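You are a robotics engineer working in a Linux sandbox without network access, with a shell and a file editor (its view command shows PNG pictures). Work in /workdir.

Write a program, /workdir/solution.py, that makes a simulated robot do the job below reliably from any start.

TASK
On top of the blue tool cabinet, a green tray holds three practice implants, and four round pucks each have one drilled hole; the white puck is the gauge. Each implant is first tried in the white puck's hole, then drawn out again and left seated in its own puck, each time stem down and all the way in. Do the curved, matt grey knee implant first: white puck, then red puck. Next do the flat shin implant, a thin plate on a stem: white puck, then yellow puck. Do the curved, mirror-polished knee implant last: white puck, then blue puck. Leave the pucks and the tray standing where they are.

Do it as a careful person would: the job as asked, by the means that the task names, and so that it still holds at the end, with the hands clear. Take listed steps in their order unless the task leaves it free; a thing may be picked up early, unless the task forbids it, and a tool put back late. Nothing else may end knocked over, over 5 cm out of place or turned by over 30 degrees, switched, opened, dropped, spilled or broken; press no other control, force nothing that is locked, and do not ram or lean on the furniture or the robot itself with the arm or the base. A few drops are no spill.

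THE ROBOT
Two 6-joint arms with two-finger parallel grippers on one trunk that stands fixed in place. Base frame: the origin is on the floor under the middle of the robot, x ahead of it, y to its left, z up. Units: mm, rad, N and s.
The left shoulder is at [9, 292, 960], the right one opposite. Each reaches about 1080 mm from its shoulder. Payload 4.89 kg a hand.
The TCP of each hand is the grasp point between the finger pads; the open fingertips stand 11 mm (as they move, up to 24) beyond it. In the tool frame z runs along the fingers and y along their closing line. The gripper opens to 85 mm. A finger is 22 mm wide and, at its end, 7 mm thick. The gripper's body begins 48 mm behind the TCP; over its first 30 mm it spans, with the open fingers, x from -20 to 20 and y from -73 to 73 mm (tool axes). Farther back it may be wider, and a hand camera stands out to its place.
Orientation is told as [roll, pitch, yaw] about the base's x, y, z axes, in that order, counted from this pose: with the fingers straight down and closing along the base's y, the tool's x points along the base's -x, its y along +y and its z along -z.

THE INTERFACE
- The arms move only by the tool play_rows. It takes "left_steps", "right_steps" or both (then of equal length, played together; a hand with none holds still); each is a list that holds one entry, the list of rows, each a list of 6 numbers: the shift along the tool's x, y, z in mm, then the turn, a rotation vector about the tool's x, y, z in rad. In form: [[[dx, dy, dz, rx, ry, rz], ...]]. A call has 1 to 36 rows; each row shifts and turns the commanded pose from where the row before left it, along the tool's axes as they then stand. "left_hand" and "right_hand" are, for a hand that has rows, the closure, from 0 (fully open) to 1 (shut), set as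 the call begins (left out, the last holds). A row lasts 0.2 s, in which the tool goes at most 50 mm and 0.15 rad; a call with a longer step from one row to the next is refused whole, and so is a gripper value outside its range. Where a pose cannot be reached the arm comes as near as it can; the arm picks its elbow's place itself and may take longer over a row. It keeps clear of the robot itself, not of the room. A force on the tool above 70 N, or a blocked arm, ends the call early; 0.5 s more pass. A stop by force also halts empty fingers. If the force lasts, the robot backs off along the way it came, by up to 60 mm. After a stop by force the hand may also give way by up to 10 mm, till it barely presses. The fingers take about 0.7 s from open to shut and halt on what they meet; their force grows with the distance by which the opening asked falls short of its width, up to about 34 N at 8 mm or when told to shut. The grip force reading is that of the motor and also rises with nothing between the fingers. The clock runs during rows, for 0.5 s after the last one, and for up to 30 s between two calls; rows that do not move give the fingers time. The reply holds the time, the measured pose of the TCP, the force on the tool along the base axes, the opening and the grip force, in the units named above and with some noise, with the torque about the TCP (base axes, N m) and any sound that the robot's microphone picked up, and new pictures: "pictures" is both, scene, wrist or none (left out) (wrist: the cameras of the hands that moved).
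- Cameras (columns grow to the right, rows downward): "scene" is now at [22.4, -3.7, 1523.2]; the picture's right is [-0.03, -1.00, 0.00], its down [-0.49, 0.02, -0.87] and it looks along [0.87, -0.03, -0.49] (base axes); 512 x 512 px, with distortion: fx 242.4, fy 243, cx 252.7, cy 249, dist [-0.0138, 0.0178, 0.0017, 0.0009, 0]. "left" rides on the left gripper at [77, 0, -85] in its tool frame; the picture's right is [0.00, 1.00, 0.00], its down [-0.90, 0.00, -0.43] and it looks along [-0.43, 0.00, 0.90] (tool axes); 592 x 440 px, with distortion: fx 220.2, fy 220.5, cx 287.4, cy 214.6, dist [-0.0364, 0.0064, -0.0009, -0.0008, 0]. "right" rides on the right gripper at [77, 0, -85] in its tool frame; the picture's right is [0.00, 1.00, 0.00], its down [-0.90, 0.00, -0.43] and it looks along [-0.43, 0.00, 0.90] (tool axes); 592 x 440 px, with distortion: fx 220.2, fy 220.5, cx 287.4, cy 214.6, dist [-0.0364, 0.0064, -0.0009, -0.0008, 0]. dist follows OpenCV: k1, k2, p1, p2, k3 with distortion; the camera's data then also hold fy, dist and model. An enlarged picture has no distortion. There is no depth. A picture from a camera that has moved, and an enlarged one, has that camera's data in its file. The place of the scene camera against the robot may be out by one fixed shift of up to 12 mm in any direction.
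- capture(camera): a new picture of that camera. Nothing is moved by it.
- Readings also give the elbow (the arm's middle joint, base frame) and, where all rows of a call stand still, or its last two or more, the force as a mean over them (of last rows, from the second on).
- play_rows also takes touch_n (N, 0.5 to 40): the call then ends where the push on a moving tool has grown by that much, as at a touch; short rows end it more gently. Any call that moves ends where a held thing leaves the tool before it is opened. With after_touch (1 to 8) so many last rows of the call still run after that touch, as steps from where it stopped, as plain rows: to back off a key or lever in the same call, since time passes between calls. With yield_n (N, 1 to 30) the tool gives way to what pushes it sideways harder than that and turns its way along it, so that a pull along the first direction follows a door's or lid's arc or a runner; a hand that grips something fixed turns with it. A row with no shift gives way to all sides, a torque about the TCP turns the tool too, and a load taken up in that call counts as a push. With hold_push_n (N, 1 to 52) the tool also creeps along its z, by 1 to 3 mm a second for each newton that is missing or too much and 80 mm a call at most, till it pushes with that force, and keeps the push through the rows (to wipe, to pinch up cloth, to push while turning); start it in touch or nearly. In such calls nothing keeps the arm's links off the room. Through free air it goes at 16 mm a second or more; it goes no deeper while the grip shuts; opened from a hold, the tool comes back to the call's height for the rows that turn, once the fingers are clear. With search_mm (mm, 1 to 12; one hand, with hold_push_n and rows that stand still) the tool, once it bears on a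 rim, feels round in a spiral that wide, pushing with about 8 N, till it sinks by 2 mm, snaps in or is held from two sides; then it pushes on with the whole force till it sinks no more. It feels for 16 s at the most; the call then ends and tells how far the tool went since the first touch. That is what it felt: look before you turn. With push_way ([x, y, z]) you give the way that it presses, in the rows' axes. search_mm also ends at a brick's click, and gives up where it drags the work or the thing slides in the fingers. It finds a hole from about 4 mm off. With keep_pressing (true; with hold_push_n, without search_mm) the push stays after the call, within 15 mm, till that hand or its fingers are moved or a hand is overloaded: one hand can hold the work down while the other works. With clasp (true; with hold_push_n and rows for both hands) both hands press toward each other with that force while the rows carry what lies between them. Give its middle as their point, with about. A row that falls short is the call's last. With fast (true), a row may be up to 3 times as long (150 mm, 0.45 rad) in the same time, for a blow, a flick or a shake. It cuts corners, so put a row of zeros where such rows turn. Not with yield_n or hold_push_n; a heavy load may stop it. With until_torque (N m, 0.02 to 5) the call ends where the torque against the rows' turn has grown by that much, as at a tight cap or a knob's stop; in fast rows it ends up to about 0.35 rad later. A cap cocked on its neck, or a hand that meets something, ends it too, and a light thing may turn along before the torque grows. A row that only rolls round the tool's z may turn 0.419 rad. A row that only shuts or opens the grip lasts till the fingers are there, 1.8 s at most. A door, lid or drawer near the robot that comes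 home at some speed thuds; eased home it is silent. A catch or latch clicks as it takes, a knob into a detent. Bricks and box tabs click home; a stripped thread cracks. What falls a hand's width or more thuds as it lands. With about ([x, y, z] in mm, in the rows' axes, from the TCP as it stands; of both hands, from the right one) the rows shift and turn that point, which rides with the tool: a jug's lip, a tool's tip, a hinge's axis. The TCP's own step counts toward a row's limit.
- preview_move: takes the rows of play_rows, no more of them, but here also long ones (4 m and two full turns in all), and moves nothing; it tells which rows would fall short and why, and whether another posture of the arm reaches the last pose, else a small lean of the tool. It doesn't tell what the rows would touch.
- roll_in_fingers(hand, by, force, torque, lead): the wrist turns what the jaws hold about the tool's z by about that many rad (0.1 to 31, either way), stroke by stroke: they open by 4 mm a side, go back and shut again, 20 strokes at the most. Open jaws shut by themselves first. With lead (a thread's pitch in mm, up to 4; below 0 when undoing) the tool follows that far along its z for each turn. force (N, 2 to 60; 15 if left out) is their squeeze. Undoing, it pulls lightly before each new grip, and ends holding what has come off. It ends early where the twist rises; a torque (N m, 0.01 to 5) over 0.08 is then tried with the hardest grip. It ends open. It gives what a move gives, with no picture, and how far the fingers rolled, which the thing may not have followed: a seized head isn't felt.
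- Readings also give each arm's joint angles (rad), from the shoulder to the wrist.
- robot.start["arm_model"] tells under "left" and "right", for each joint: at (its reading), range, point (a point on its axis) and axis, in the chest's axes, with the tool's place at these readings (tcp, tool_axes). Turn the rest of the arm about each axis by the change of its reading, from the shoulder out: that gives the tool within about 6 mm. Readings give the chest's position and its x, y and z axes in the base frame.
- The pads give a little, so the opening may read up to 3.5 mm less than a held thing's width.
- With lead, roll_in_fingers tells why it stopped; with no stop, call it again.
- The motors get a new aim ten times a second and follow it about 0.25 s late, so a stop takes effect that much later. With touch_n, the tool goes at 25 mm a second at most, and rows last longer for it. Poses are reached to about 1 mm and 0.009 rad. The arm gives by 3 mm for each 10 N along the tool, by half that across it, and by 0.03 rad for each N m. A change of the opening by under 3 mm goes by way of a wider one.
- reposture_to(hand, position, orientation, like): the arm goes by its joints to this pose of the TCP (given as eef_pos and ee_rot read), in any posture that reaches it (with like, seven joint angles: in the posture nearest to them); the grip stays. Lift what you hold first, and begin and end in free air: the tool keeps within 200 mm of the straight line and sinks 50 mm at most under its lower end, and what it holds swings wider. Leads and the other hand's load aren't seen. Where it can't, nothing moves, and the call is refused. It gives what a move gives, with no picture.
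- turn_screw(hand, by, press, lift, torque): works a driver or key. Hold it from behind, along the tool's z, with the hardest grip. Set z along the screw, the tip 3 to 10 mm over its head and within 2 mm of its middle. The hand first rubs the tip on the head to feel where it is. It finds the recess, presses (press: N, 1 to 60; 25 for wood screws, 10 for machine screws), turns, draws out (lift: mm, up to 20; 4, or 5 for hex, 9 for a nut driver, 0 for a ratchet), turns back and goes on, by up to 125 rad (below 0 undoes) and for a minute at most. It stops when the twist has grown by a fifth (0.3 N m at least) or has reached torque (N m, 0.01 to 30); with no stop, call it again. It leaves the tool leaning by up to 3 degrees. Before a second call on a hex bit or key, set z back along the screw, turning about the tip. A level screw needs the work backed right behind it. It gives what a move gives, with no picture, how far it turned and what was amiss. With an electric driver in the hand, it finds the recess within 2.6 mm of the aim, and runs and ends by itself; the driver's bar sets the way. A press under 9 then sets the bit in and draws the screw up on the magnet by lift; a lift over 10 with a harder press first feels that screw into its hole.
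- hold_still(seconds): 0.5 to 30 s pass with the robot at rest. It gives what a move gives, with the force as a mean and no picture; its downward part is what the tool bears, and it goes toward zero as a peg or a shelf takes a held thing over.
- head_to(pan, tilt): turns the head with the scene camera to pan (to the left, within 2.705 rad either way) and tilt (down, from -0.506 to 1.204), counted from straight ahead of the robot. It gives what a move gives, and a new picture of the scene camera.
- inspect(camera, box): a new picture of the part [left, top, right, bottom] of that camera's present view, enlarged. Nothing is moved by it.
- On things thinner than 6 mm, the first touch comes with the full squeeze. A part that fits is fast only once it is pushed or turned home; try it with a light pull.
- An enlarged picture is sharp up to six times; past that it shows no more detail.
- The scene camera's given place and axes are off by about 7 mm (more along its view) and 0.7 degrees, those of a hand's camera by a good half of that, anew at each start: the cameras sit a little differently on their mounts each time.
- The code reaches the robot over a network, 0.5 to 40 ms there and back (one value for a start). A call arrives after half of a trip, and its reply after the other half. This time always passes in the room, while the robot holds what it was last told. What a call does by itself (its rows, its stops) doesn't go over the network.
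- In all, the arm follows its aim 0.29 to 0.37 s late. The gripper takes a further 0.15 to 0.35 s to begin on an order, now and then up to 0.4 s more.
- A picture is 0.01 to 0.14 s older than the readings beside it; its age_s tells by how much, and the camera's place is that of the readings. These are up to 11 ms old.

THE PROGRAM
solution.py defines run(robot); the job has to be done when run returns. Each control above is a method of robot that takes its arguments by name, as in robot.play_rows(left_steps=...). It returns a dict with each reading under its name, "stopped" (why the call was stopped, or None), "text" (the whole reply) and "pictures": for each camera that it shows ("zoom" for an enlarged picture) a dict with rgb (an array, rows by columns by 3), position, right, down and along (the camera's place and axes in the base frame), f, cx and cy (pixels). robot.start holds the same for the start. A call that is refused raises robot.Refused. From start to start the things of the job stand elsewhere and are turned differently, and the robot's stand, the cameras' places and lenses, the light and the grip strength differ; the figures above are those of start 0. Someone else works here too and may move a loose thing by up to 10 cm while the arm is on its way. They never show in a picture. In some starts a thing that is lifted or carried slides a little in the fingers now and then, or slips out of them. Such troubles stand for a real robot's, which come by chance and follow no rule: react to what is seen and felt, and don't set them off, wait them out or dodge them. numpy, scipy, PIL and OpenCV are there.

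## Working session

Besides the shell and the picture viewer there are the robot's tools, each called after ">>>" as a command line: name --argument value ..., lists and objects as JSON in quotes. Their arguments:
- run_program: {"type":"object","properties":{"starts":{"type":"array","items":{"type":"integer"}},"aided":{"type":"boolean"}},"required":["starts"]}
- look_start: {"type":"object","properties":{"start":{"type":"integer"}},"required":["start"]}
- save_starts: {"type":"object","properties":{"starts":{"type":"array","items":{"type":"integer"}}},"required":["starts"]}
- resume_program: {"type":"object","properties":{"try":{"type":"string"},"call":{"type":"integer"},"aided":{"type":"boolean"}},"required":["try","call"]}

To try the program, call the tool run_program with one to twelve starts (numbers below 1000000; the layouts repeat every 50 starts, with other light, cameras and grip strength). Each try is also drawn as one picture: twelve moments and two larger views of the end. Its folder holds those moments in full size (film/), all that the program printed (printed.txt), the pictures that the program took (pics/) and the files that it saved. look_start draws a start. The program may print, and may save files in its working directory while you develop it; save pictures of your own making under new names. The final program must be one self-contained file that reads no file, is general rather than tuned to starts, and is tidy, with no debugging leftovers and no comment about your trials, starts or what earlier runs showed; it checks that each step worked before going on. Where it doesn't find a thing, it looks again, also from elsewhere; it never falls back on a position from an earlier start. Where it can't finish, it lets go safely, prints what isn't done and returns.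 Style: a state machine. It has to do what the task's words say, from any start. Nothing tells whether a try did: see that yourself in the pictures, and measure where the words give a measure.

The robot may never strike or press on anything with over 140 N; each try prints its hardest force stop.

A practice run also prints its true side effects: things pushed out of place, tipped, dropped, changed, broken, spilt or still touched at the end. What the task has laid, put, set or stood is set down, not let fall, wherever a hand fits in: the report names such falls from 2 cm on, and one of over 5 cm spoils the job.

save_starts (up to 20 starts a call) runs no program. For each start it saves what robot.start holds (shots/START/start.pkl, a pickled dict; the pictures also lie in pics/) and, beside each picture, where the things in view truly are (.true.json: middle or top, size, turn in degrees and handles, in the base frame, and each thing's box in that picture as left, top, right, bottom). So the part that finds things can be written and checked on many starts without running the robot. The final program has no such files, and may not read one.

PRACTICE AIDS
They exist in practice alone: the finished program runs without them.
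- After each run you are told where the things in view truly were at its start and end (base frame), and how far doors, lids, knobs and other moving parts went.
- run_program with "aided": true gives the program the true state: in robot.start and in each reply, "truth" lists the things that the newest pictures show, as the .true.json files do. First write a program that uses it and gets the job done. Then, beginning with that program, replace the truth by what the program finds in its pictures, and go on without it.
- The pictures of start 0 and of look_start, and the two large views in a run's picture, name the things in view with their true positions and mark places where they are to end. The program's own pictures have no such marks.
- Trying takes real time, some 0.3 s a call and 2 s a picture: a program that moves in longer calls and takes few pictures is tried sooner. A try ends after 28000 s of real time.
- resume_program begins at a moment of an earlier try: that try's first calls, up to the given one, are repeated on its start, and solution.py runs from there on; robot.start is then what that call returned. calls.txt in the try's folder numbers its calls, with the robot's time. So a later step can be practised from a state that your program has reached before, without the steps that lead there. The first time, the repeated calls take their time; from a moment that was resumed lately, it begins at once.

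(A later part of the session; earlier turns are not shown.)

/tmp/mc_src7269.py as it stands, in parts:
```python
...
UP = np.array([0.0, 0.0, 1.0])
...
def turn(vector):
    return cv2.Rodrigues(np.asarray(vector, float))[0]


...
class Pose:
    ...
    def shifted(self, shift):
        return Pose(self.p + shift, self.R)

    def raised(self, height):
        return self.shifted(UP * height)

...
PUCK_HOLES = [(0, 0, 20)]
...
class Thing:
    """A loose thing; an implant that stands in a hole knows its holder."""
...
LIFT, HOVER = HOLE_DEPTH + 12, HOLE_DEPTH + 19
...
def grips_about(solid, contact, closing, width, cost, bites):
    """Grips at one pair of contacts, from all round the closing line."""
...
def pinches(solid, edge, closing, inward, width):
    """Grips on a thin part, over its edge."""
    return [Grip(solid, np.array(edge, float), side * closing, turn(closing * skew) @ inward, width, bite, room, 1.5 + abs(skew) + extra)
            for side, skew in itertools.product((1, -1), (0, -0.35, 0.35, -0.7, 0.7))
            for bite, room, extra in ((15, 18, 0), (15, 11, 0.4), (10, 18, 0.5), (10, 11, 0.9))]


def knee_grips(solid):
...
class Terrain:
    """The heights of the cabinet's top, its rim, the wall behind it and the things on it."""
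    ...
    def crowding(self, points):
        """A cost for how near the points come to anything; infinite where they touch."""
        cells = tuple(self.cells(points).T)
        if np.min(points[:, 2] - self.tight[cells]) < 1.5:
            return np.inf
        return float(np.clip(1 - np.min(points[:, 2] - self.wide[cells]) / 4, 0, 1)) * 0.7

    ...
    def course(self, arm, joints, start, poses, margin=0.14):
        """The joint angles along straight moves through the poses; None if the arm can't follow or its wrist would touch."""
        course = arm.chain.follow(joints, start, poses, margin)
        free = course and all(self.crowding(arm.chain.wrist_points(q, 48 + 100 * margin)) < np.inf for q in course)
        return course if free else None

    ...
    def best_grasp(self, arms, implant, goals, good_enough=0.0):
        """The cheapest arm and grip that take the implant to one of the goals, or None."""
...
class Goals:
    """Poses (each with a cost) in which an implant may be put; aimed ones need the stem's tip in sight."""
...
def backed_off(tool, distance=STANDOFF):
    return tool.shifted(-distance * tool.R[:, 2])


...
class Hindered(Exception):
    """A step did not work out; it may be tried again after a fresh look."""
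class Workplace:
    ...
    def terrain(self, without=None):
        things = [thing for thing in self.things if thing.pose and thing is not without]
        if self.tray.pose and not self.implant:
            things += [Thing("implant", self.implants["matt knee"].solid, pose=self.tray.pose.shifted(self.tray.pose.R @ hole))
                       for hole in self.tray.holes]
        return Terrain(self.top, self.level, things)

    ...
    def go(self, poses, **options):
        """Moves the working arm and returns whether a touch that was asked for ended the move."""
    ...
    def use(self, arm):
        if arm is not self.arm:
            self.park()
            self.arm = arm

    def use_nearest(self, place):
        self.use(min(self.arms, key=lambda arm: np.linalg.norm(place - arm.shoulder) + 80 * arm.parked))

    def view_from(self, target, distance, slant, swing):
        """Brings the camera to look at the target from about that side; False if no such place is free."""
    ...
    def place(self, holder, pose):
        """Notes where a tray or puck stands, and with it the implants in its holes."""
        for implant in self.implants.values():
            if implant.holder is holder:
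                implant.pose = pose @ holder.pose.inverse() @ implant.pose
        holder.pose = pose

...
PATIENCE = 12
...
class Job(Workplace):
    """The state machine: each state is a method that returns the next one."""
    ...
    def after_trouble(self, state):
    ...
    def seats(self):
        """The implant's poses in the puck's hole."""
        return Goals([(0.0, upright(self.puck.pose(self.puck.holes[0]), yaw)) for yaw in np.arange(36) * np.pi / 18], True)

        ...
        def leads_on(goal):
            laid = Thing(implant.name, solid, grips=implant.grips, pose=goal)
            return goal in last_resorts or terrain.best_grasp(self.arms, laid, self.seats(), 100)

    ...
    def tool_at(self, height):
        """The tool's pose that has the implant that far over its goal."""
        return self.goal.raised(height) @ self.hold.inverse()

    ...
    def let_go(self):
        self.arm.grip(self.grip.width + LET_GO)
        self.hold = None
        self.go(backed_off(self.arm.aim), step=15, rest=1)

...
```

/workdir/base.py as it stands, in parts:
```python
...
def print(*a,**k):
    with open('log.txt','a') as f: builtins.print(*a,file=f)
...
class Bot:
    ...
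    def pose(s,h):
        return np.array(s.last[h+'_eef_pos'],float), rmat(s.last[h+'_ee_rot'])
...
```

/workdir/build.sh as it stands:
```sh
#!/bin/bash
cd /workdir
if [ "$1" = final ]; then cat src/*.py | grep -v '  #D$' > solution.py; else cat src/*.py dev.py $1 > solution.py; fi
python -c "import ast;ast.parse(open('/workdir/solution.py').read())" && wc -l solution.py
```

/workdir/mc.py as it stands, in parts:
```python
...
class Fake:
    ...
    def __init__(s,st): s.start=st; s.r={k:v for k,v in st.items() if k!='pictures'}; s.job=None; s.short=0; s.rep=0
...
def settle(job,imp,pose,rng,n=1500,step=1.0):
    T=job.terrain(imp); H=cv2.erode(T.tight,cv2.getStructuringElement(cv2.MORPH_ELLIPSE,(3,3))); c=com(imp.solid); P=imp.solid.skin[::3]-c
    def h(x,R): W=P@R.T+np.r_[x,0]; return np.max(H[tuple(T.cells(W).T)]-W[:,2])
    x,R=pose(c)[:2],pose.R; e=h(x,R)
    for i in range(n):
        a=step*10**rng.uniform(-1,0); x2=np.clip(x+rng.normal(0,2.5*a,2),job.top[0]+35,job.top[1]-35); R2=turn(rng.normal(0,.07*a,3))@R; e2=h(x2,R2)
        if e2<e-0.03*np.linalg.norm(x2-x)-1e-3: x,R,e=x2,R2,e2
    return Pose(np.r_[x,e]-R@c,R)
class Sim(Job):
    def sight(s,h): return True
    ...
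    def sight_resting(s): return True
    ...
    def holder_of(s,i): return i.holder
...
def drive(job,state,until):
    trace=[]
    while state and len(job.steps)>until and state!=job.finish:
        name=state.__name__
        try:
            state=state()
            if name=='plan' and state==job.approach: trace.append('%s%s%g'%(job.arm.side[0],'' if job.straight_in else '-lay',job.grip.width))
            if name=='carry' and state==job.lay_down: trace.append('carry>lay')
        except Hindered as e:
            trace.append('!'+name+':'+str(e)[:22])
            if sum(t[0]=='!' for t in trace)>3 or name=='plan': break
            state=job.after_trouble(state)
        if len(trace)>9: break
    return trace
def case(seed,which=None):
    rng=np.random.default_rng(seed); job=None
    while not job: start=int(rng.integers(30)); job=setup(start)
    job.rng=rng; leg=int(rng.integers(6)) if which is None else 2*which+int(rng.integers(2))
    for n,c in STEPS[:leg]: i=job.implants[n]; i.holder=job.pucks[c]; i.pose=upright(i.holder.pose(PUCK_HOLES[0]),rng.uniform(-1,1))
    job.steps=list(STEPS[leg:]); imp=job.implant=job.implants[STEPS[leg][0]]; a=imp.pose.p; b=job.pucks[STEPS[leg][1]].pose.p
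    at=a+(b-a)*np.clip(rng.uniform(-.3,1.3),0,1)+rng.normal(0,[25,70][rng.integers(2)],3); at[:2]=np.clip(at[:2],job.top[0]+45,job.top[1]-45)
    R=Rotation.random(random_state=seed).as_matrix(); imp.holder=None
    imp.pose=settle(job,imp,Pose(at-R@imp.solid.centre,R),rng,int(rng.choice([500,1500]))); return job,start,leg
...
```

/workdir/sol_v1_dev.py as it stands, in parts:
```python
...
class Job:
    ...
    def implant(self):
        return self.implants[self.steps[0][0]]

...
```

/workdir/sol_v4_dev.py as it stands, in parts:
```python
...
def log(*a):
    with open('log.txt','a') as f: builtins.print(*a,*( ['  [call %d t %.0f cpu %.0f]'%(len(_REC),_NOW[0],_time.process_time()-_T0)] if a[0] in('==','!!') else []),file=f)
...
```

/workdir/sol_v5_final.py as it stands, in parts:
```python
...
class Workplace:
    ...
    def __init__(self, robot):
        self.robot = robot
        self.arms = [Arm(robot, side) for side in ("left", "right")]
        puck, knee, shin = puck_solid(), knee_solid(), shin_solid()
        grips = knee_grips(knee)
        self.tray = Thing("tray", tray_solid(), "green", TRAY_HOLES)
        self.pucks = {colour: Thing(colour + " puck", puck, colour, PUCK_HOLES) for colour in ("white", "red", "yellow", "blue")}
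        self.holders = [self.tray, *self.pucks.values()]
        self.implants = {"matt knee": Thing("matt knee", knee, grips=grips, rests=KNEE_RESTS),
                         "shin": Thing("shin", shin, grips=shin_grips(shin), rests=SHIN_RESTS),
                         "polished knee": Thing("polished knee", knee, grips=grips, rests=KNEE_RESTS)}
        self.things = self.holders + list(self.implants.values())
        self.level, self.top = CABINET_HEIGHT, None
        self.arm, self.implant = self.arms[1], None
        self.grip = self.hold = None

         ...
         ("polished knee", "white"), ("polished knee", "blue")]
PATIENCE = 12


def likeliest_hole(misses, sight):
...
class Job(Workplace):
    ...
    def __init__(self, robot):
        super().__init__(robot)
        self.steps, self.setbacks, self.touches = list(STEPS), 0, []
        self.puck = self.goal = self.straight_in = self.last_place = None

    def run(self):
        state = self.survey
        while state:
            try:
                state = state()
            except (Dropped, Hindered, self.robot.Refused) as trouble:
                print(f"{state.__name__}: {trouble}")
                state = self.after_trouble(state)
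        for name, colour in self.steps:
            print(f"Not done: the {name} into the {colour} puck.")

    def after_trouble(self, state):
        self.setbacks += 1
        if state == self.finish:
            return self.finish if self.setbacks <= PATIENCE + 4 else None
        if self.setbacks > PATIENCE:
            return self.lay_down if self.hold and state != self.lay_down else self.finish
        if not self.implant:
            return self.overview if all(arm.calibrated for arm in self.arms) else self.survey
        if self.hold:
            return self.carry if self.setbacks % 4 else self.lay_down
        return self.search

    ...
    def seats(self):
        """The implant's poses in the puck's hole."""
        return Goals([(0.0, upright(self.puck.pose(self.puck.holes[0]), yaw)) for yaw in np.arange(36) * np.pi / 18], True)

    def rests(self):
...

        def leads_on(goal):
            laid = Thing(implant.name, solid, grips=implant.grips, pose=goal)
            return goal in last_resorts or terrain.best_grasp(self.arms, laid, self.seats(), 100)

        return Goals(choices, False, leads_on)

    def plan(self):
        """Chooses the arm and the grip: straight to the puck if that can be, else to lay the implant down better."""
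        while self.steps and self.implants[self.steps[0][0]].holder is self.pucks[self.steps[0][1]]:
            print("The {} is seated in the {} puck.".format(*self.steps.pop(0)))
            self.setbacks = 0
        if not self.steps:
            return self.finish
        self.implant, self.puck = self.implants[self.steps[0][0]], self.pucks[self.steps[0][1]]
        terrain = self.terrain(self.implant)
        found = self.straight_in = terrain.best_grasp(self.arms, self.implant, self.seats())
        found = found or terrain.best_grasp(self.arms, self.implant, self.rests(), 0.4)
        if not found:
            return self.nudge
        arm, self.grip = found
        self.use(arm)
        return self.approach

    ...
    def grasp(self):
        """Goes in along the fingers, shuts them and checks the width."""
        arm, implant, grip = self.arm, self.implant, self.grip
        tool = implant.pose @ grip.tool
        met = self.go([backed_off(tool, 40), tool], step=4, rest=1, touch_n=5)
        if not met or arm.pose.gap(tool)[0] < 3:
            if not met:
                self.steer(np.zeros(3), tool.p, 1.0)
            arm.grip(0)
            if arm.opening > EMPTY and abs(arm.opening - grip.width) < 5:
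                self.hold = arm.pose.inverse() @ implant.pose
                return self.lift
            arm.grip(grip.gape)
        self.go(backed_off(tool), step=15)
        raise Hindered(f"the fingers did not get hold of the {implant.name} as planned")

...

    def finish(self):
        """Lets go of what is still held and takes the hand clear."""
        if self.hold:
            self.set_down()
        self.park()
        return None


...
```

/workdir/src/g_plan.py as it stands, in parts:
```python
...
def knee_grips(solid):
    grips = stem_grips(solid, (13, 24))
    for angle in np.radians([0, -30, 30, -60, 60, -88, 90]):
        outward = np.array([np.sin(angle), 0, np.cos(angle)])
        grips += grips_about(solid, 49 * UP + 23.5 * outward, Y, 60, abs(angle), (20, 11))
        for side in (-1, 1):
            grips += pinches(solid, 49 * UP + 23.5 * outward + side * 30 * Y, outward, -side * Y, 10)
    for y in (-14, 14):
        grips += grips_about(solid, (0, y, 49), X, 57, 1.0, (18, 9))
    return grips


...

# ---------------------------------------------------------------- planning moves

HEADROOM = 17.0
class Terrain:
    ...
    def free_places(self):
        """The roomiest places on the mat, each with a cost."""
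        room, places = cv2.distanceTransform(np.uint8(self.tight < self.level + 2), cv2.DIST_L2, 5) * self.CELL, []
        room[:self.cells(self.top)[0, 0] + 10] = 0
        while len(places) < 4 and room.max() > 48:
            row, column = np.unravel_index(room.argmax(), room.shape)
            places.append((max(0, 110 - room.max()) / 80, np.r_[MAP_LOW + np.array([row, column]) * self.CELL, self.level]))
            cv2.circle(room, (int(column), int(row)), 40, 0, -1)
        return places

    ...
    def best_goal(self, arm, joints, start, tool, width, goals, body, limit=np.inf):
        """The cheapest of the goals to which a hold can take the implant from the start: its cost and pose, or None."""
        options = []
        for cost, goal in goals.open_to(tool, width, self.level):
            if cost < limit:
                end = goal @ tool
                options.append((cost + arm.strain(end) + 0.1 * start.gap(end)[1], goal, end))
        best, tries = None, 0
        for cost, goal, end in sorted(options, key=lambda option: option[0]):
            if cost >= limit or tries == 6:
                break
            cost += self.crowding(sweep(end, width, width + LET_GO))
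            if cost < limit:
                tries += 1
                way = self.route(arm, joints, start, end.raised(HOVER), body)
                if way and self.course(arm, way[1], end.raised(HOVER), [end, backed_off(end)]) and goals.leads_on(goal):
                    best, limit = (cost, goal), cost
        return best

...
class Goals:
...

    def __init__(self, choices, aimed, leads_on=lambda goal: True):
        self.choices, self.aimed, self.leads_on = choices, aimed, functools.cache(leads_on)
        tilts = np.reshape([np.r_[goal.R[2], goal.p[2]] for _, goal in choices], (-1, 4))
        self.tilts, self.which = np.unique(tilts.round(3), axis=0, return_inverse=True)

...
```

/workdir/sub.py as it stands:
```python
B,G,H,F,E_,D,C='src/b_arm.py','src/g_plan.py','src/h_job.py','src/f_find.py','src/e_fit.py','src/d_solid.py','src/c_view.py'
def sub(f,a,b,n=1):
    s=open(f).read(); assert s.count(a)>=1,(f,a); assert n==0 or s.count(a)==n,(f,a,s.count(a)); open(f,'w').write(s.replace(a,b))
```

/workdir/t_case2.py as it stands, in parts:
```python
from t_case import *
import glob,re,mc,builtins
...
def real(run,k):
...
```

```bash
cd /workdir && cp -r src src_v5 && python - <<'E'
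from sub import *
# no aimed pinches on the knee
sub(G,'''        for side in (-1, 1):
            grips += pinches(solid, 49 * UP + 23.5 * outward + side * 30 * Y, outward, -side * Y, 10)
''','''        for side in (-1, 1):
            for pinch in pinches(solid, 49 * UP + 23.5 * outward + side * 30 * Y, outward, -side * Y, 10):
                pinch.aiming_cost = np.inf  # The heavy shell turns in a pinch: good only for laying it down.
                grips.append(pinch)
''')
sub(G,'''# ---------------------------------------------------------------- planning moves
''','''def puck_grips(solid):
    return [grip for yaw in np.arange(6) * np.pi / 6 for grip in grips_about(solid, (0, 0, 38), turn(UP * yaw) @ X, 32, 0, (10, 7))]


# ---------------------------------------------------------------- planning moves
''')
sub(G,"while len(places) < 4 and room.max() > 48:","while len(places) < 8 and room.max() > 42:")
sub(G,"cv2.circle(room, (int(column), int(row)), 40, 0, -1)","cv2.circle(room, (int(column), int(row)), 35, 0, -1)")
sub(G,'''            if cost >= limit or tries == 6:''','''            if cost >= limit or tries == 8:''')
sub(G,'''                if way and self.course(arm, way[1], end.raised(HOVER), [end, backed_off(end)]) and goals.leads_on(goal):
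                    best, limit = (cost, goal), cost
''','''                if way and self.course(arm, way[1], end.raised(HOVER), [end, backed_off(end)]):
                    cost += goals.later_cost(goal)
                    if cost < limit:
                        best, limit = (cost, goal), cost
''')
sub(G,'''    def __init__(self, choices, aimed, leads_on=lambda goal: True):
        self.choices, self.aimed, self.leads_on = choices, aimed, functools.cache(leads_on)
''','''    def __init__(self, choices, aimed=False, later_cost=lambda goal: 0):
        self.choices, self.aimed, self.later_cost = choices, aimed, functools.cache(later_cost)
''')
sub(H,'''        def leads_on(goal):
            laid = Thing(implant.name, solid, grips=implant.grips, pose=goal)
            return goal in last_resorts or terrain.best_grasp(self.arms, laid, self.seats(), 100)

        return Goals(choices, False, leads_on)
''','''        def later_cost(goal):
            laid = Thing(implant.name, solid, grips=implant.grips, pose=goal)
            return 0 if goal in last_resorts or terrain.best_grasp(self.arms, laid, self.seats(), 100) else 1

        return Goals(choices, later_cost=later_cost)
''')
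sub(H,"for yaw in np.arange(36) * np.pi / 18], True)","for yaw in np.arange(36) * np.pi / 18], aimed=True)")
# sliding a shoved puck back
sub(H,'''        grips = knee_grips(knee)
''','''        grips, boss_grips = knee_grips(knee), puck_grips(puck)
''')
sub(H,'''        self.pucks = {colour: Thing(colour + " puck", puck, colour, PUCK_HOLES) for colour in ("white", "red", "yellow", "blue")}
''','''        self.pucks = {colour: Thing(colour + " puck", puck, colour, PUCK_HOLES, boss_grips)
                      for colour in ("white", "red", "yellow", "blue")}
''')
sub(H,"self.puck = self.goal = self.straight_in = self.last_place = None","self.puck = self.goal = self.straight_in = self.last_place = self.homes = None")
sub(H,'''                state = self.after_trouble(state)
''','''                state = self.after_trouble(state, trouble)
''')
sub(H,'''    def after_trouble(self, state):
        self.setbacks += 1
        if state == self.finish:
            return self.finish if self.setbacks <= PATIENCE + 4 else None
''','''    def after_trouble(self, state, trouble):
        self.setbacks += 1
        if isinstance(trouble, Dropped) and self.homes is None:
            self.homes = [(puck, puck.pose.p) for puck in self.pucks.values()]
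        if state == self.finish:
            return self.finish if self.setbacks <= PATIENCE + 4 else None
        if not self.steps:
            return self.tidy
''')
sub(H,'''        if not self.steps:
            return self.finish
''','''        if not self.steps:
            return self.tidy
''')
sub(H,'''                return self.lift
''','''                return self.lift if self.steps else self.slide
''')
sub(H,'''    def finish(self):
''','''    def tidy(self):
        """After a fall, looks at each puck and what stands in it, and plans to slide it back if it was knocked far."""
        if not self.homes:
            return self.finish
        puck, home = self.homes.pop()
        handle = next((implant for implant in self.implants.values() if implant.holder is puck), puck)
        self.puck, self.implant = puck, handle
        self.use_nearest(puck.middle)
        if not self.view_from(puck.middle, 240, 0.5, 0) or not self.sight(puck):
            raise Hindered(f"the {puck.name} is not in sight")
        if handle is not puck and not (self.sight_resting() and self.holder_of(handle)):
            self.steps.append((handle.name, puck.colour))
            raise Hindered(f"the {handle.name} is not seen seated in the {puck.name}")
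        way_back = (home - puck.pose.p) * (1, 1, 0)
        log("   tidy", puck.name, way_back.round(1))  #D
        if np.linalg.norm(way_back) < KNOCKED_FAR:
            return self.tidy
        self.goal = handle.pose.shifted(way_back)
        found = len(handle.tried_grips) < 3 and self.terrain(handle).best_grasp(self.arms, handle, Goals([(0, self.goal)]))
        if not found:
            raise Hindered(f"the {puck.name} stays out of place")
        arm, self.grip = found
        self.homes.append((puck, home))
        self.use(arm)
        return self.approach

    def slide(self):
        """Slides the puck back to its place, by its boss or by the implant that stands in it."""
        start, end, self.hold = self.arm.pose, self.tool_at(0), None
        try:
            self.go(end, step=4, rest=1, touch_n=8)
        finally:
            self.place(self.puck, self.puck.pose.shifted((self.arm.pose.p - start.p) * (1, 1, 0)))
            self.let_go()
        return self.tidy

    def finish(self):
''')
sub(H,"PATIENCE = 12\n","PATIENCE = 12\nKNOCKED_FAR = 30.0\n")
sub('mc.py',"job.after_trouble(state)","job.after_trouble(state,e)")
sub('mc.py',"state!=job.finish:","state not in (job.finish,job.tidy):")
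sub('mc.py',"job.top[0]+35,job.top[1]-35)","job.top[0]+35,job.top[1]-(18,35))")
sub('mc.py',"at[:2]=np.clip(at[:2],job.top[0]+45,job.top[1]-45)","at=at+turn(UP*rng.normal(0,.7))@X*rng.uniform(0,150)*rng.integers(2); at[:2]=np.clip(at[:2],job.top[0]+45,job.top[1]-(22,45))")
E
./build.sh; timeout 570 python t_case2.py
```

```text
1785 solution.py
021_start158 [ 904.5 -300.9  999. ] [-0.33 -0.02 -0.94] ['r-lay12', 'r57'] 0 10
021_start176 [ 913.7 -137.8  985.5] [-0.27  0.81  0.52] ['!nudge:no grip took the matt ', 'r-lay10', 'r57'] 0 18
021_start163 [802.7 185.5 986. ] [ 0. -0. -1.] ['l-lay12', 'r69'] 0 30
021_start158 [748.5  95.  989.8] [-0.39  0.92  0.  ] ['l-lay57', 'r57'] 0 17
019_start113 [703.3 135.4 989.5] [-0.71 -0.7   0.  ] ['l57'] 0 2
```

```bash
cd /workdir && python - <<'E'
from sub import *
sub(H,'''        self.homes.append((puck, home))
        self.use(arm)
''','''        self.use(arm)
        self.homes.append((puck, home))
''')
E
export OMP_NUM_THREADS=1 OPENBLAS_NUM_THREADS=1
(timeout 1100 python mc.py 3000 200 > mcA.txt 2>&1 &); (timeout 1100 python mc.py 4000 200 > mcB.txt 2>&1 &); sleep 570; cat mcA.txt mcB.txt | wc -l
```

```text
57
```

```bash
cd /workdir && sleep 535; cat mcA.txt mcB.txt | wc -l; cat mcA.txt mcB.txt | grep -c ' OK '; cat mcA.txt mcB.txt | grep -v ' OK ' | sed 's/no grip took the [a-z ]*//g' | cut -c1-190; echo; cat mcA.txt mcB.txt | grep ' OK ' | grep '!\|lay.*lay' | sed 's/no grip took the [a-z ]*//g' | cut -c1-170
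```

```text
114
114

3010 OK  s29 matt 0 [ 613. -171.  991.] az 0.44 yz -0.01 !nudge:!nudge:-lay12 l57 r60 short 0 0 41s
3031 OK  s11 matt 0 [ 696. -371.  994.] az 0.35 yz -0.69 !nudge:60 r60 short 0 0 8s
3049 OK  s29 poli 5 [848. 223. 999.] az -1.00 yz 0.00 l-lay12 l-lay12 r57 short 0 0 32s
4010 OK  s13 matt 1 [ 892. -101.  998.] az -0.89 yz 0.00 r-lay12 l-lay12 l57 l43 short 0 0 68s
4041 OK  s11 shin 2 [ 743. -124.  981.] az 0.68 yz 0.50 !nudge:-lay12 r69 r43 short 0 0 16s
4042 OK  s24 matt 0 [ 599.    6. 1017.] az -0.63 yz -0.44 l-lay60 l-lay12 l57 r60 short 0 0 58s
```

```bash
cd /workdir; cat > e13.py <<'E'
# pretends that each puck belongs 40 mm from where it stands (dev only)
_rng=np.random.default_rng(); _tidy=Job.tidy
def tidy(self):
    if not self.__dict__.get('_faked'):
        self._faked=True; self.homes=[]
        for puck in self.pucks.values():
            T=Terrain(self.top,self.level,[t for t in self.holders if t is not puck])
            for _ in range(50):
                d=turn(UP*_rng.uniform(0,7))@X*40; P=puck.surface+d+3*UP
                if T.crowding(P)<np.inf and all(np.linalg.norm(h-puck.pose.p-d)>100 for _,h in self.homes):
                    self.homes.append((puck,puck.pose.p+d)); print('home',puck.name,(puck.pose.p+d)[:2].round()); break
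    return _tidy(self)
Job.tidy=tidy
E
./build.sh e13.py
```

```text
1798 solution.py
```

>>> run_program --starts '[200,212,223]'

```text
start 200: the program ran to its end; ended at 193 s after 54 calls; force stops 0; side effects: none; picture: runs/023_start200/film.png
truly, at the start (base frame, mm): matt knee implant middle [639.0, -185.0, 1007.0], turned 90.0 degrees; white puck socket top [589.0, 188.0, 980.0], turned -174.0 degrees; red puck socket top [881.0, -120.0, 980.0], turned 90.0 degrees; flat shin implant middle [725.0, -100.0, 994.0], turned 90.0 degrees; yellow puck socket top [871.0, 80.0, 980.0], turned 90.0 degrees; polished knee implant middle [639.0, -15.0, 1007.0], turned 90.0 degrees; blue puck socket top [764.0, 267.0, 980.0], turned -153.0 degrees; carrier puck middle [589.0, 188.0, 983.0], turned -174.0 degrees; carrier puck middle [764.0, 267.0, 983.0], turned -153.0 degrees; top tool cabinet drawer middle [610.0, 50.0, 863.0], slid to 0.0 (shut 0.0, open 375.0); carrier puck middle [871.0, 80.0, 983.0], turned 90.0 degrees
truly, at the end (base frame, mm): matt knee implant middle [639.0, -185.0, 1007.0], turned 90.0 degrees; white puck socket top [589.0, 188.0, 980.0], turned -174.0 degrees; red puck socket top [881.0, -120.0, 980.0], turned 90.0 degrees; flat shin implant middle [725.0, -100.0, 994.0], turned 90.0 degrees; yellow puck socket top [871.0, 80.0, 980.0], turned 90.0 degrees; polished knee implant middle [639.0, -15.0, 1007.0], turned 90.0 degrees; blue puck socket top [764.0, 267.0, 980.0], turned -153.0 degrees; big spanner middle [480.0, -540.0, 885.0], turned -178.0 degrees
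truly, parts that move: top tool cabinet drawer slides from 0 (shut) to 375 (open) mm: 0 at the start, 0 to 0 on the way, 0 at the end; second tool cabinet drawer slides from 0 (shut) to 375 (open) mm: 0 at the start, 0 to 0 on the way, 0 at the end; socket switch turns from -7 (shut) to 7 (open) degrees: -7 at the start, -7 to -7 on the way, -7 at the end
calibrate: the white puck is not in sight
calibrate: the white puck is not in sight
calibrate: the white puck is not in sight
calibrate: the white puck is not in sight
calibrate: the white puck is not in sight
calibrate: the white puck is not in sight
calibrate: the white puck is not in sight
calibrate: the white puck is not in sight
calibrate: the white puck is not in sight
calibrate: the white puck is not in sight
calibrate: the white puck is not in sight
calibrate: the white puck is not in sight
calibrate: the white puck is not in sight
Not done: the matt knee into the white puck.
Not done: the matt knee into the red puck.
Not done: the shin into the white puck.
Not done: the shin into the yellow puck.
Not done: the polished knee into the white puck.
Not done: the polished knee into the blue puck.

start 212: the program ran to its end; ended at 579 s after 366 calls; force stops 0; side effects: none; picture: runs/023_start212/film.png
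truly, at the start (base frame, mm): matt knee implant middle [528.0, -267.0, 1007.0], turned 90.0 degrees; white puck socket top [578.0, 88.0, 980.0], turned 175.0 degrees; red puck socket top [778.0, -226.0, 980.0], turned -14.0 degrees; flat shin implant middle [614.0, -182.0, 994.0], turned 90.0 degrees; yellow puck socket top [773.0, -33.0, 980.0], turned -23.0 degrees; polished knee implant middle [528.0, -97.0, 1007.0], turned 90.0 degrees; blue puck socket top [711.0, 145.0, 980.0], turned 101.0 degrees; socket tray middle [570.0, -182.0, 977.0], turned 90.0 degrees; carrier puck middle [578.0, 88.0, 983.0], turned 175.0 degrees; carrier puck middle [778.0, -226.0, 983.0], turned -14.0 degrees; socket switch middle [886.0, -385.0, 1217.0], turned to -7.0 degrees (shut -7.0, open 7.0); second socket switch middle [886.0, -415.0, 1217.0], turned to 7.0 degrees (shut -7.0, open 7.0)
truly, at the end (base frame, mm): matt knee implant middle [748.0, -247.0, 1019.0], turned 121.0 degrees; white puck socket top [609.0, 112.0, 980.0], turned 174.0 degrees; red puck socket top [746.0, -249.0, 980.0], turned -14.0 degrees; flat shin implant middle [771.0, -74.0, 1006.0], turned 43.0 degrees; yellow puck socket top [770.0, -71.0, 980.0], turned -24.0 degrees; polished knee implant middle [694.0, 180.0, 1019.0], turned 80.0 degrees; blue puck socket top [694.0, 179.0, 980.0], turned 101.0 degrees; big spanner middle [430.0, -590.0, 885.0], turned -178.0 degrees
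truly, parts that move: socket switch turns from -7 (shut) to 7 (open) degrees: -7 at the start, -7 to -7 on the way, -7 at the end; second socket switch turns from -7 (shut) to 7 (open) degrees: 7 at the start, 7 to 7 on the way, 7 at the end; top tool cabinet drawer slides from 0 (shut) to 375 (open) mm: 0 at the start, 0 to 0 on the way, 0 at the end; second tool cabinet drawer slides from 0 (shut) to 375 (open) mm: 0 at the start, 0 to 0 on the way, 0 at the end; third tool cabinet drawer slides from 0 (shut) to 375 (open) mm: 0 at the start, 0 to 0 on the way, 0 at the end
The matt knee is seated in the white puck.
The matt knee is seated in the red puck.
The shin is seated in the white puck.
The shin is seated in the yellow puck.
insert: the stem does not enter the white puck
The polished knee is seated in the white puck.
The polished knee is seated in the blue puck.
home white puck [609. 112.]
home red puck [ 745. -248.]
home yellow puck [767. -72.]
home blue puck [693. 181.]

start 223: the program ran to its end; ended at 473 s after 273 calls; force stops 0; side effects: none; picture: runs/023_start223/film.png
truly, at the start (base frame, mm): matt knee implant middle [645.0, -235.0, 1007.0], turned 90.0 degrees; white puck socket top [643.0, 134.0, 980.0], turned 75.0 degrees; red puck socket top [885.0, -203.0, 980.0], turned -43.0 degrees; flat shin implant middle [731.0, -150.0, 994.0], turned 90.0 degrees; yellow puck socket top [881.0, -6.0, 980.0], turned -97.0 degrees; polished knee implant middle [645.0, -65.0, 1007.0], turned 90.0 degrees; blue puck socket top [857.0, 253.0, 980.0], turned 13.0 degrees; carrier puck middle [643.0, 134.0, 983.0], turned 75.0 degrees; socket tray middle [687.0, -150.0, 977.0], turned 90.0 degrees; top tool cabinet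 drawer middle [610.0, 0.0, 863.0], slid to 0.0 (shut 0.0, open 375.0); carrier puck middle [857.0, 253.0, 983.0], turned 13.0 degrees
truly, at the end (base frame, mm): matt knee implant middle [863.0, -170.0, 1019.0], turned 110.0 degrees; white puck socket top [680.0, 150.0, 980.0], turned 68.0 degrees; red puck socket top [864.0, -171.0, 980.0], turned -43.0 degrees; flat shin implant middle [853.0, -34.0, 1006.0], turned 42.0 degrees; yellow puck socket top [853.0, -32.0, 980.0], turned -98.0 degrees; polished knee implant middle [837.0, 223.0, 1019.0], turned 81.0 degrees; blue puck socket top [835.0, 224.0, 980.0], turned 13.0 degrees; big spanner middle [480.0, -590.0, 885.0], turned -178.0 degrees
truly, parts that move: top tool cabinet drawer slides from 0 (shut) to 375 (open) mm: 0 at the start, 0 to 0 on the way, 0 at the end; second tool cabinet drawer slides from 0 (shut) to 375 (open) mm: 0 at the start, 0 to 0 on the way, 0 at the end; third tool cabinet drawer slides from 0 (shut) to 375 (open) mm: 0 at the start, 0 to 0 on the way, 0 at the end; socket switch turns from -7 (shut) to 7 (open) degrees: -7 at the start, -7 to -7 on the way, -7 at the end; second socket switch turns from -7 (shut) to 7 (open) degrees: 7 at the start, 7 to 7 on the way, 7 at the end
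The matt knee is seated in the white puck.
The matt knee is seated in the red puck.
The shin is seated in the white puck.
The shin is seated in the yellow puck.
The polished knee is seated in the white puck.
The polished knee is seated in the blue puck.
home white puck [679. 151.]
home red puck [ 865. -168.]
home yellow puck [852. -33.]
home blue puck [833. 222.]
```

```bash
cd /workdir; head -24 runs/023_start200/log.txt | cut -c1-140; ls runs/023_start200/pics | head -30 | grep png | tr '\n' ' '; cat src/f_find.py | sed -n 1,85p
```

```text
start
== survey [('matt knee', 'white')] right   [call 0 t 0 cpu 5]
   refit tray [ 695.95 -101.09  959.95] 0.65 <1>
   refit white puck [727.99 -12.   959.98] 0.69 <2>
   refit red puck [ 907.4  -126.1   960.02] 0.73 <3>
   refit yellow puck [899.69  83.92 960.04] 0.81 <4>
   refit blue puck [799.46 280.97 959.98] 0.74 <5>
== calibrate [('matt knee', 'white')] right   [call 3 t 12 cpu 7]
   refit tray [ 679.59 -100.6   962.66] 0.63 <6>
   refit white puck [ 638.73 -267.17  960.  ] 0.27 <7>
   refit white puck [630.7  -48.76 959.92] 0.33 <8>
   refit white puck [ 742.72 -126.47  959.98] 0.15 <9>
   refit white puck [727.68 -18.16 959.99] 0.21 <10>
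   refit red puck [ 881.12 -119.65  960.5 ] 0.8 <11>
   refit blue puck [760.13 268.79 960.3 ] 0.77 <12>
!! calibrate the white puck is not in sight   [call 5 t 18 cpu 10]
== survey [('matt knee', 'white')] left   [call 5 t 18 cpu 10]
   refit tray [ 694.12 -102.64  960.16] 0.67 <13>
   refit white puck [728.66 -12.02 959.98] 0.68 <14>
   refit red puck [ 907.62 -126.1   960.01] 0.73 <15>
   refit yellow puck [899.73  83.72 960.05] 0.82 <16>
   refit blue puck [799.   280.69 959.99] 0.74 <17>
== calibrate [('matt knee', 'white')] right   [call 7 t 26 cpu 12]
   refit tray [ 679.24 -100.42  962.91] 0.62 <18>
000_left.png 000_right.png 000_scene.png 004_scene.png 007_left.png 010_scene.png 013_left.png 016_scene.png 019_left.png 022_scene.png 025_left.png 028_scene.png 031_left.png 034_scene.png 037_left.png 

# ---------------------------------------------------------------- finding things

CABINET_HEIGHT = 960.0
CABINET_SIZE = np.array([456.0, 680.0])
MAP_LOW, MAP_HIGH = np.array([250.0, -660.0]), np.array([1150.0, 660.0])
HUES = {"red": (0, 11, 80), "yellow": (25, 9, 100), "green": (77, 17, 45), "blue": (107, 9, 65)}


class ColourMap:
    """A picture laid flat on a plane a little over the mat, seen from above."""

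    CELL = 3.0

    def __init__(self, view, level):
        self.view, self.level = view, level
        x, y = np.meshgrid(*(np.arange(a, b, self.CELL) for a, b in zip(MAP_LOW, MAP_HIGH)), indexing="ij")
        self.places = np.stack([x, y, np.full(x.shape, level + 15)], -1)
        flat = view.sample(cv2.GaussianBlur(view.rgb, (0, 0), 0.7), view.project(self.places))
        hue, saturation, value = cv2.cvtColor(flat, cv2.COLOR_RGB2HSV).astype(int).transpose(2, 0, 1)
        masks = {colour: (np.abs((hue - middle + 90) % 180 - 90) <= spread) & (saturation > least) & (value > 30)
                 for colour, (middle, spread, least) in HUES.items()}
        masks.update(white=(saturation < 65) & (value > 115), dark=(saturation < 65) & (value < 95))
        seen = view.shows(self.places)
        self.masks = {colour: np.float32(mask & seen) for colour, mask in masks.items()}

    def cover(self, colour, footprint, scale=1.0):
        """For each place, the share of a convex footprint, laid there and scaled, that has the colour."""
        hull = cv2.convexHull(np.float32(footprint[:, 1::-1] / self.CELL))[:, 0]
        middle = (hull.min(0) + hull.max(0)) / 2
        cells = np.rint(np.clip(middle + (hull - middle) * scale, -140, 140)).astype(np.int32)
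        half = np.abs(cells).max()
        kernel = cv2.fillConvexPoly(np.zeros((2 * half + 1,) * 2, np.float32), cells + half, 1)
        return cv2.filter2D(self.masks[colour], -1, kernel / kernel.sum(), borderType=cv2.BORDER_CONSTANT)

    def peak(self, score):
        return self.places[np.unravel_index(score.argmax(), score.shape)]

    def cabinet(self):
        """The low and high corner of the cabinet's top, a dark mat inside a blue rim; None if it isn't seen."""
        corners = np.array(list(itertools.product((-0.5, 0.5), repeat=2))) * CABINET_SIZE
        inner, edge, outer = (self.cover("blue", corners, scale) * scale ** 2 for scale in (0.96, 1, 1.04))
        score = (edge - inner - 0.5 * (outer - edge)) / 0.08 * self.cover("dark", corners)
        return self.peak(score)[:2] + corners[[0, 3]] if score.max() > 0.05 else None

    def likely_poses(self, thing, top):
        """Where patches of the thing's colour and size lie on the cabinet's top, the best first."""
        def match(footprint):
            return 2 * (self.cover(thing.colour, footprint) - self.cover(thing.colour, footprint, 1.41))

        skin = thing.solid.skin[::7]
        rough = match(skin) * np.all((self.places[..., :2] > top[0] + 15) & (self.places[..., :2] < top[1] - 15), -1)
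        for _ in range(3):
            if rough.max() < 0.25:
                return
            near, found = self.peak(rough), []
            around = np.linalg.norm(self.places - near, axis=-1) < thing.solid.radius
            for yaw in np.arange(-0.5, 0.5, 1 / 24) * np.pi if len(thing.holes) > 1 else [0.0]:
                pixels = self.view.project(upright(near, yaw).at_height(self.level)(skin))
                score = match(self.view.on_level(pixels, near[2]) - near) * around
                found.append((score.max(), upright(self.peak(score), yaw).at_height(self.level)))
            yield max(found, key=lambda pair: pair[0])[1]
            rough[around] = 0


def seated_poses(implant, holder, hole, views, scene):
    """The best fit of the implant to the views if it stands in that hole: its agreement and pose."""
    trial, scored, scene = Thing(implant.name, implant.solid), [], [thing for thing in scene if thing is not implant]
    for yaw in np.arange(24) * np.pi / 12:
        trial.pose = holder.pose @ upright(hole, yaw)
        scored.append((trial.agreement(views, scene, 2.0), trial.pose))
    fitted = []
    for _, trial.pose in sorted(scored, key=lambda pair: -pair[0])[:3]:
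        fitted.append((trial.fit(views, scene, (1, 1, 0.5, 0.02, 0.02, 0.3), (3, 2, 1.5, 1, 0.6), Pose(trial.pose.p)), trial.pose))
    return max(fitted, key=lambda pair: pair[0])


def glitter(knee, views):
    """How much fine detail a knee's outer face shows: much if it mirrors the room, little if it is matt."""
    angle, y = (v.ravel() for v in np.meshgrid(np.linspace(-1.2, 1.2, 50), np.r_[-23:-12, 13:24]))
    normals = np.c_[np.sin(angle), 0 * y, np.cos(angle)]
    points, detail = knee.pose(28.6 * normals + np.c_[0 * y, y, 0 * y + 49]), []
    for view in views:
        seen = view.shows(points) & (np.sum(normals @ knee.pose.R.T * unit(view.pose.p - points), 1) > 0.45)
```

```bash
cd /workdir && python - <<'E'
import cv2,glob,numpy as np
d='runs/023_start200/'
a=cv2.imread(glob.glob(d+'v002*')[0]); b=cv2.imread(glob.glob(d+'v008*')[0])
a=cv2.resize(a[130:330,90:390],None,fx=2.2,fy=2.2,interpolation=cv2.INTER_CUBIC)
cv2.imwrite('pics/m1.png',np.hstack([a,b]))
E
cat t_stock.py | head -40; sed -n '/def agreement/,$p' src/e_fit.py | head -30
```

```text
from tl import *
for n in ('knee_solid','shin_solid','puck_solid','tray_solid','knee_grips','shin_grips'): setattr(__import__("tl"),n,functools.cache(globals()[n]))
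import tl; tl.log=tl.show=lambda *a:None
class R: pass
for s in map(int,sys.argv[1:]):
    r=R(); r.start=st=pickle.load(open(f'shots/{s}/start.pkl','rb')); out=[]
    for cam in ('scene','left','right'):
        job=Workplace(r); v=View(st['pictures'][cam],None if cam=='scene' else job.arms[cam=='right'])
        T={t['name']:t for t in json.load(open(f'shots/{s}/pics/000_{cam}.true.json'))['things']}
        found=job.take_stock(v,True); txt=cam[0]+(':' if job.top is not None else '!')
        for h in job.holders:
            t=T.get('socket tray' if h is job.tray else h.colour+' puck socket'); c=t and (t.get('centre') or t['top'])
            if h in found: txt+=' %s%s'%(h.colour[0],'?' if not c else '%d'%np.linalg.norm(h.pose.p[:2]-c[:2]))
            elif c: txt+=' -'+h.colour[0].upper()
        out.append(txt)
    print(s,' | '.join(out),flush=True)
    def agreement(self, views, scene, tolerance=0.5):
        """The share of its edges that the views bear out."""
        found, total = 0.0, 20.0
        for view in views:
            points, across, length = self.edges(view, scene)
            if len(points):
                reach = max(tolerance, 1.3 * view.grain(self.middle))
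                offset, weight = view.nearest_edges(points, across, reach)
                found += np.sum(length * weight * np.exp(-(offset / reach) ** 4))
                total += length.sum()
        return found / total

    def fit(self, views, scene, slack, reaches, frame=None, arm=None):
        """Moves the pose till its edges lie on those in the views, and returns their agreement.

        The slack tells how far it may be out, along and about the frame's axes; the reaches how far
        edges are looked for, round by round. With an arm, that camera's mount is fitted as well.
        """
        frame, expected, mount = frame or Pose(self.middle), self.pose, arm and arm.mount_error
        stiffness = np.diag(np.r_[slack, MOUNT_SLACK if arm else ()] ** -2.0)
        moved = np.zeros(len(stiffness))
        for reach in reaches:
            slopes, offsets, weights, widths = [], [], [], []
            for view in views:
                points, across, length = self.edges(view, scene)
                if len(points):
                    width = max(reach, view.grain(self.middle))
                    offset, weight = view.nearest_edges(points, across, width)
                    lever = points - frame(moved[:3])
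                    slope = [across @ frame.R, np.cross(lever, across) @ frame.R]
```

View /workdir/pics/m1.png

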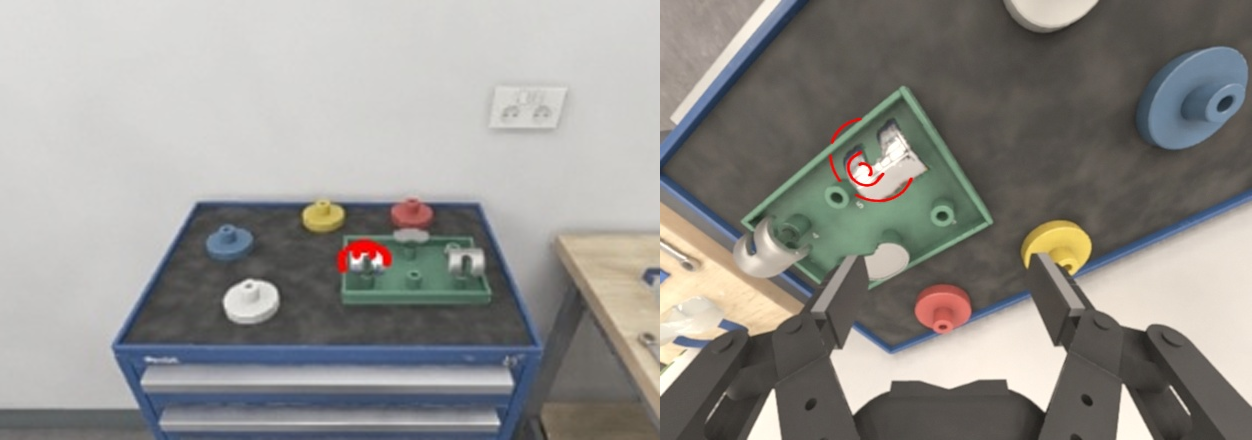

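```bash
cd /workdir && ls && wc -l src/*.py && cat build.sh
```

```text
base.py
build.sh
dev.py
e1.py
e10.py
e11.py
e12.py
e13.py
e2.py
e3.py
e4.py
e5.py
e6.py
e7.py
e8.py
e9.py
err0.pkl
err1.pkl
ev.py
falls.py
gaps.py
grips.py
lay.py
mc.py
mc2.py
mcA.txt
mcB.txt
mcv.py
mont.py
phys.py
pics
rd.py
replay.py
runs
shots
slips.py
sol_v1_dev.py
sol_v3_dev.py
sol_v4_dev.py
sol_v5_final.py
solution.py
src
src_v2
src_v3
src_v4
src_v5
st.py
start0
sub.py
summ.sh
t1.py
t2.py
t3.py
t4.py
t5.py
t_cab.py
t_cal.py
t_cal2.py
t_case.py
t_case2.py
t_col.py
t_hand.py
t_kin.py
t_low.py
t_low2.py
t_model.py
t_ortho.py
t_q5.py
t_shin.py
t_stock.py
tab.py
tl.py
   77 src/a_geom.py
  159 src/b_arm.py
   94 src/c_view.py
  184 src/d_solid.py
   88 src/e_fit.py
  204 src/f_find.py
  284 src/g_plan.py
  658 src/h_job.py
 1748 total
#!/bin/bash
cd /workdir
if [ "$1" = final ]; then cat src/*.py | grep -v '  #D$' > solution.py; else cat src/*.py dev.py $1 > solution.py; fi
python -c "import ast;ast.parse(open('/workdir/solution.py').read())" && wc -l solution.py
```

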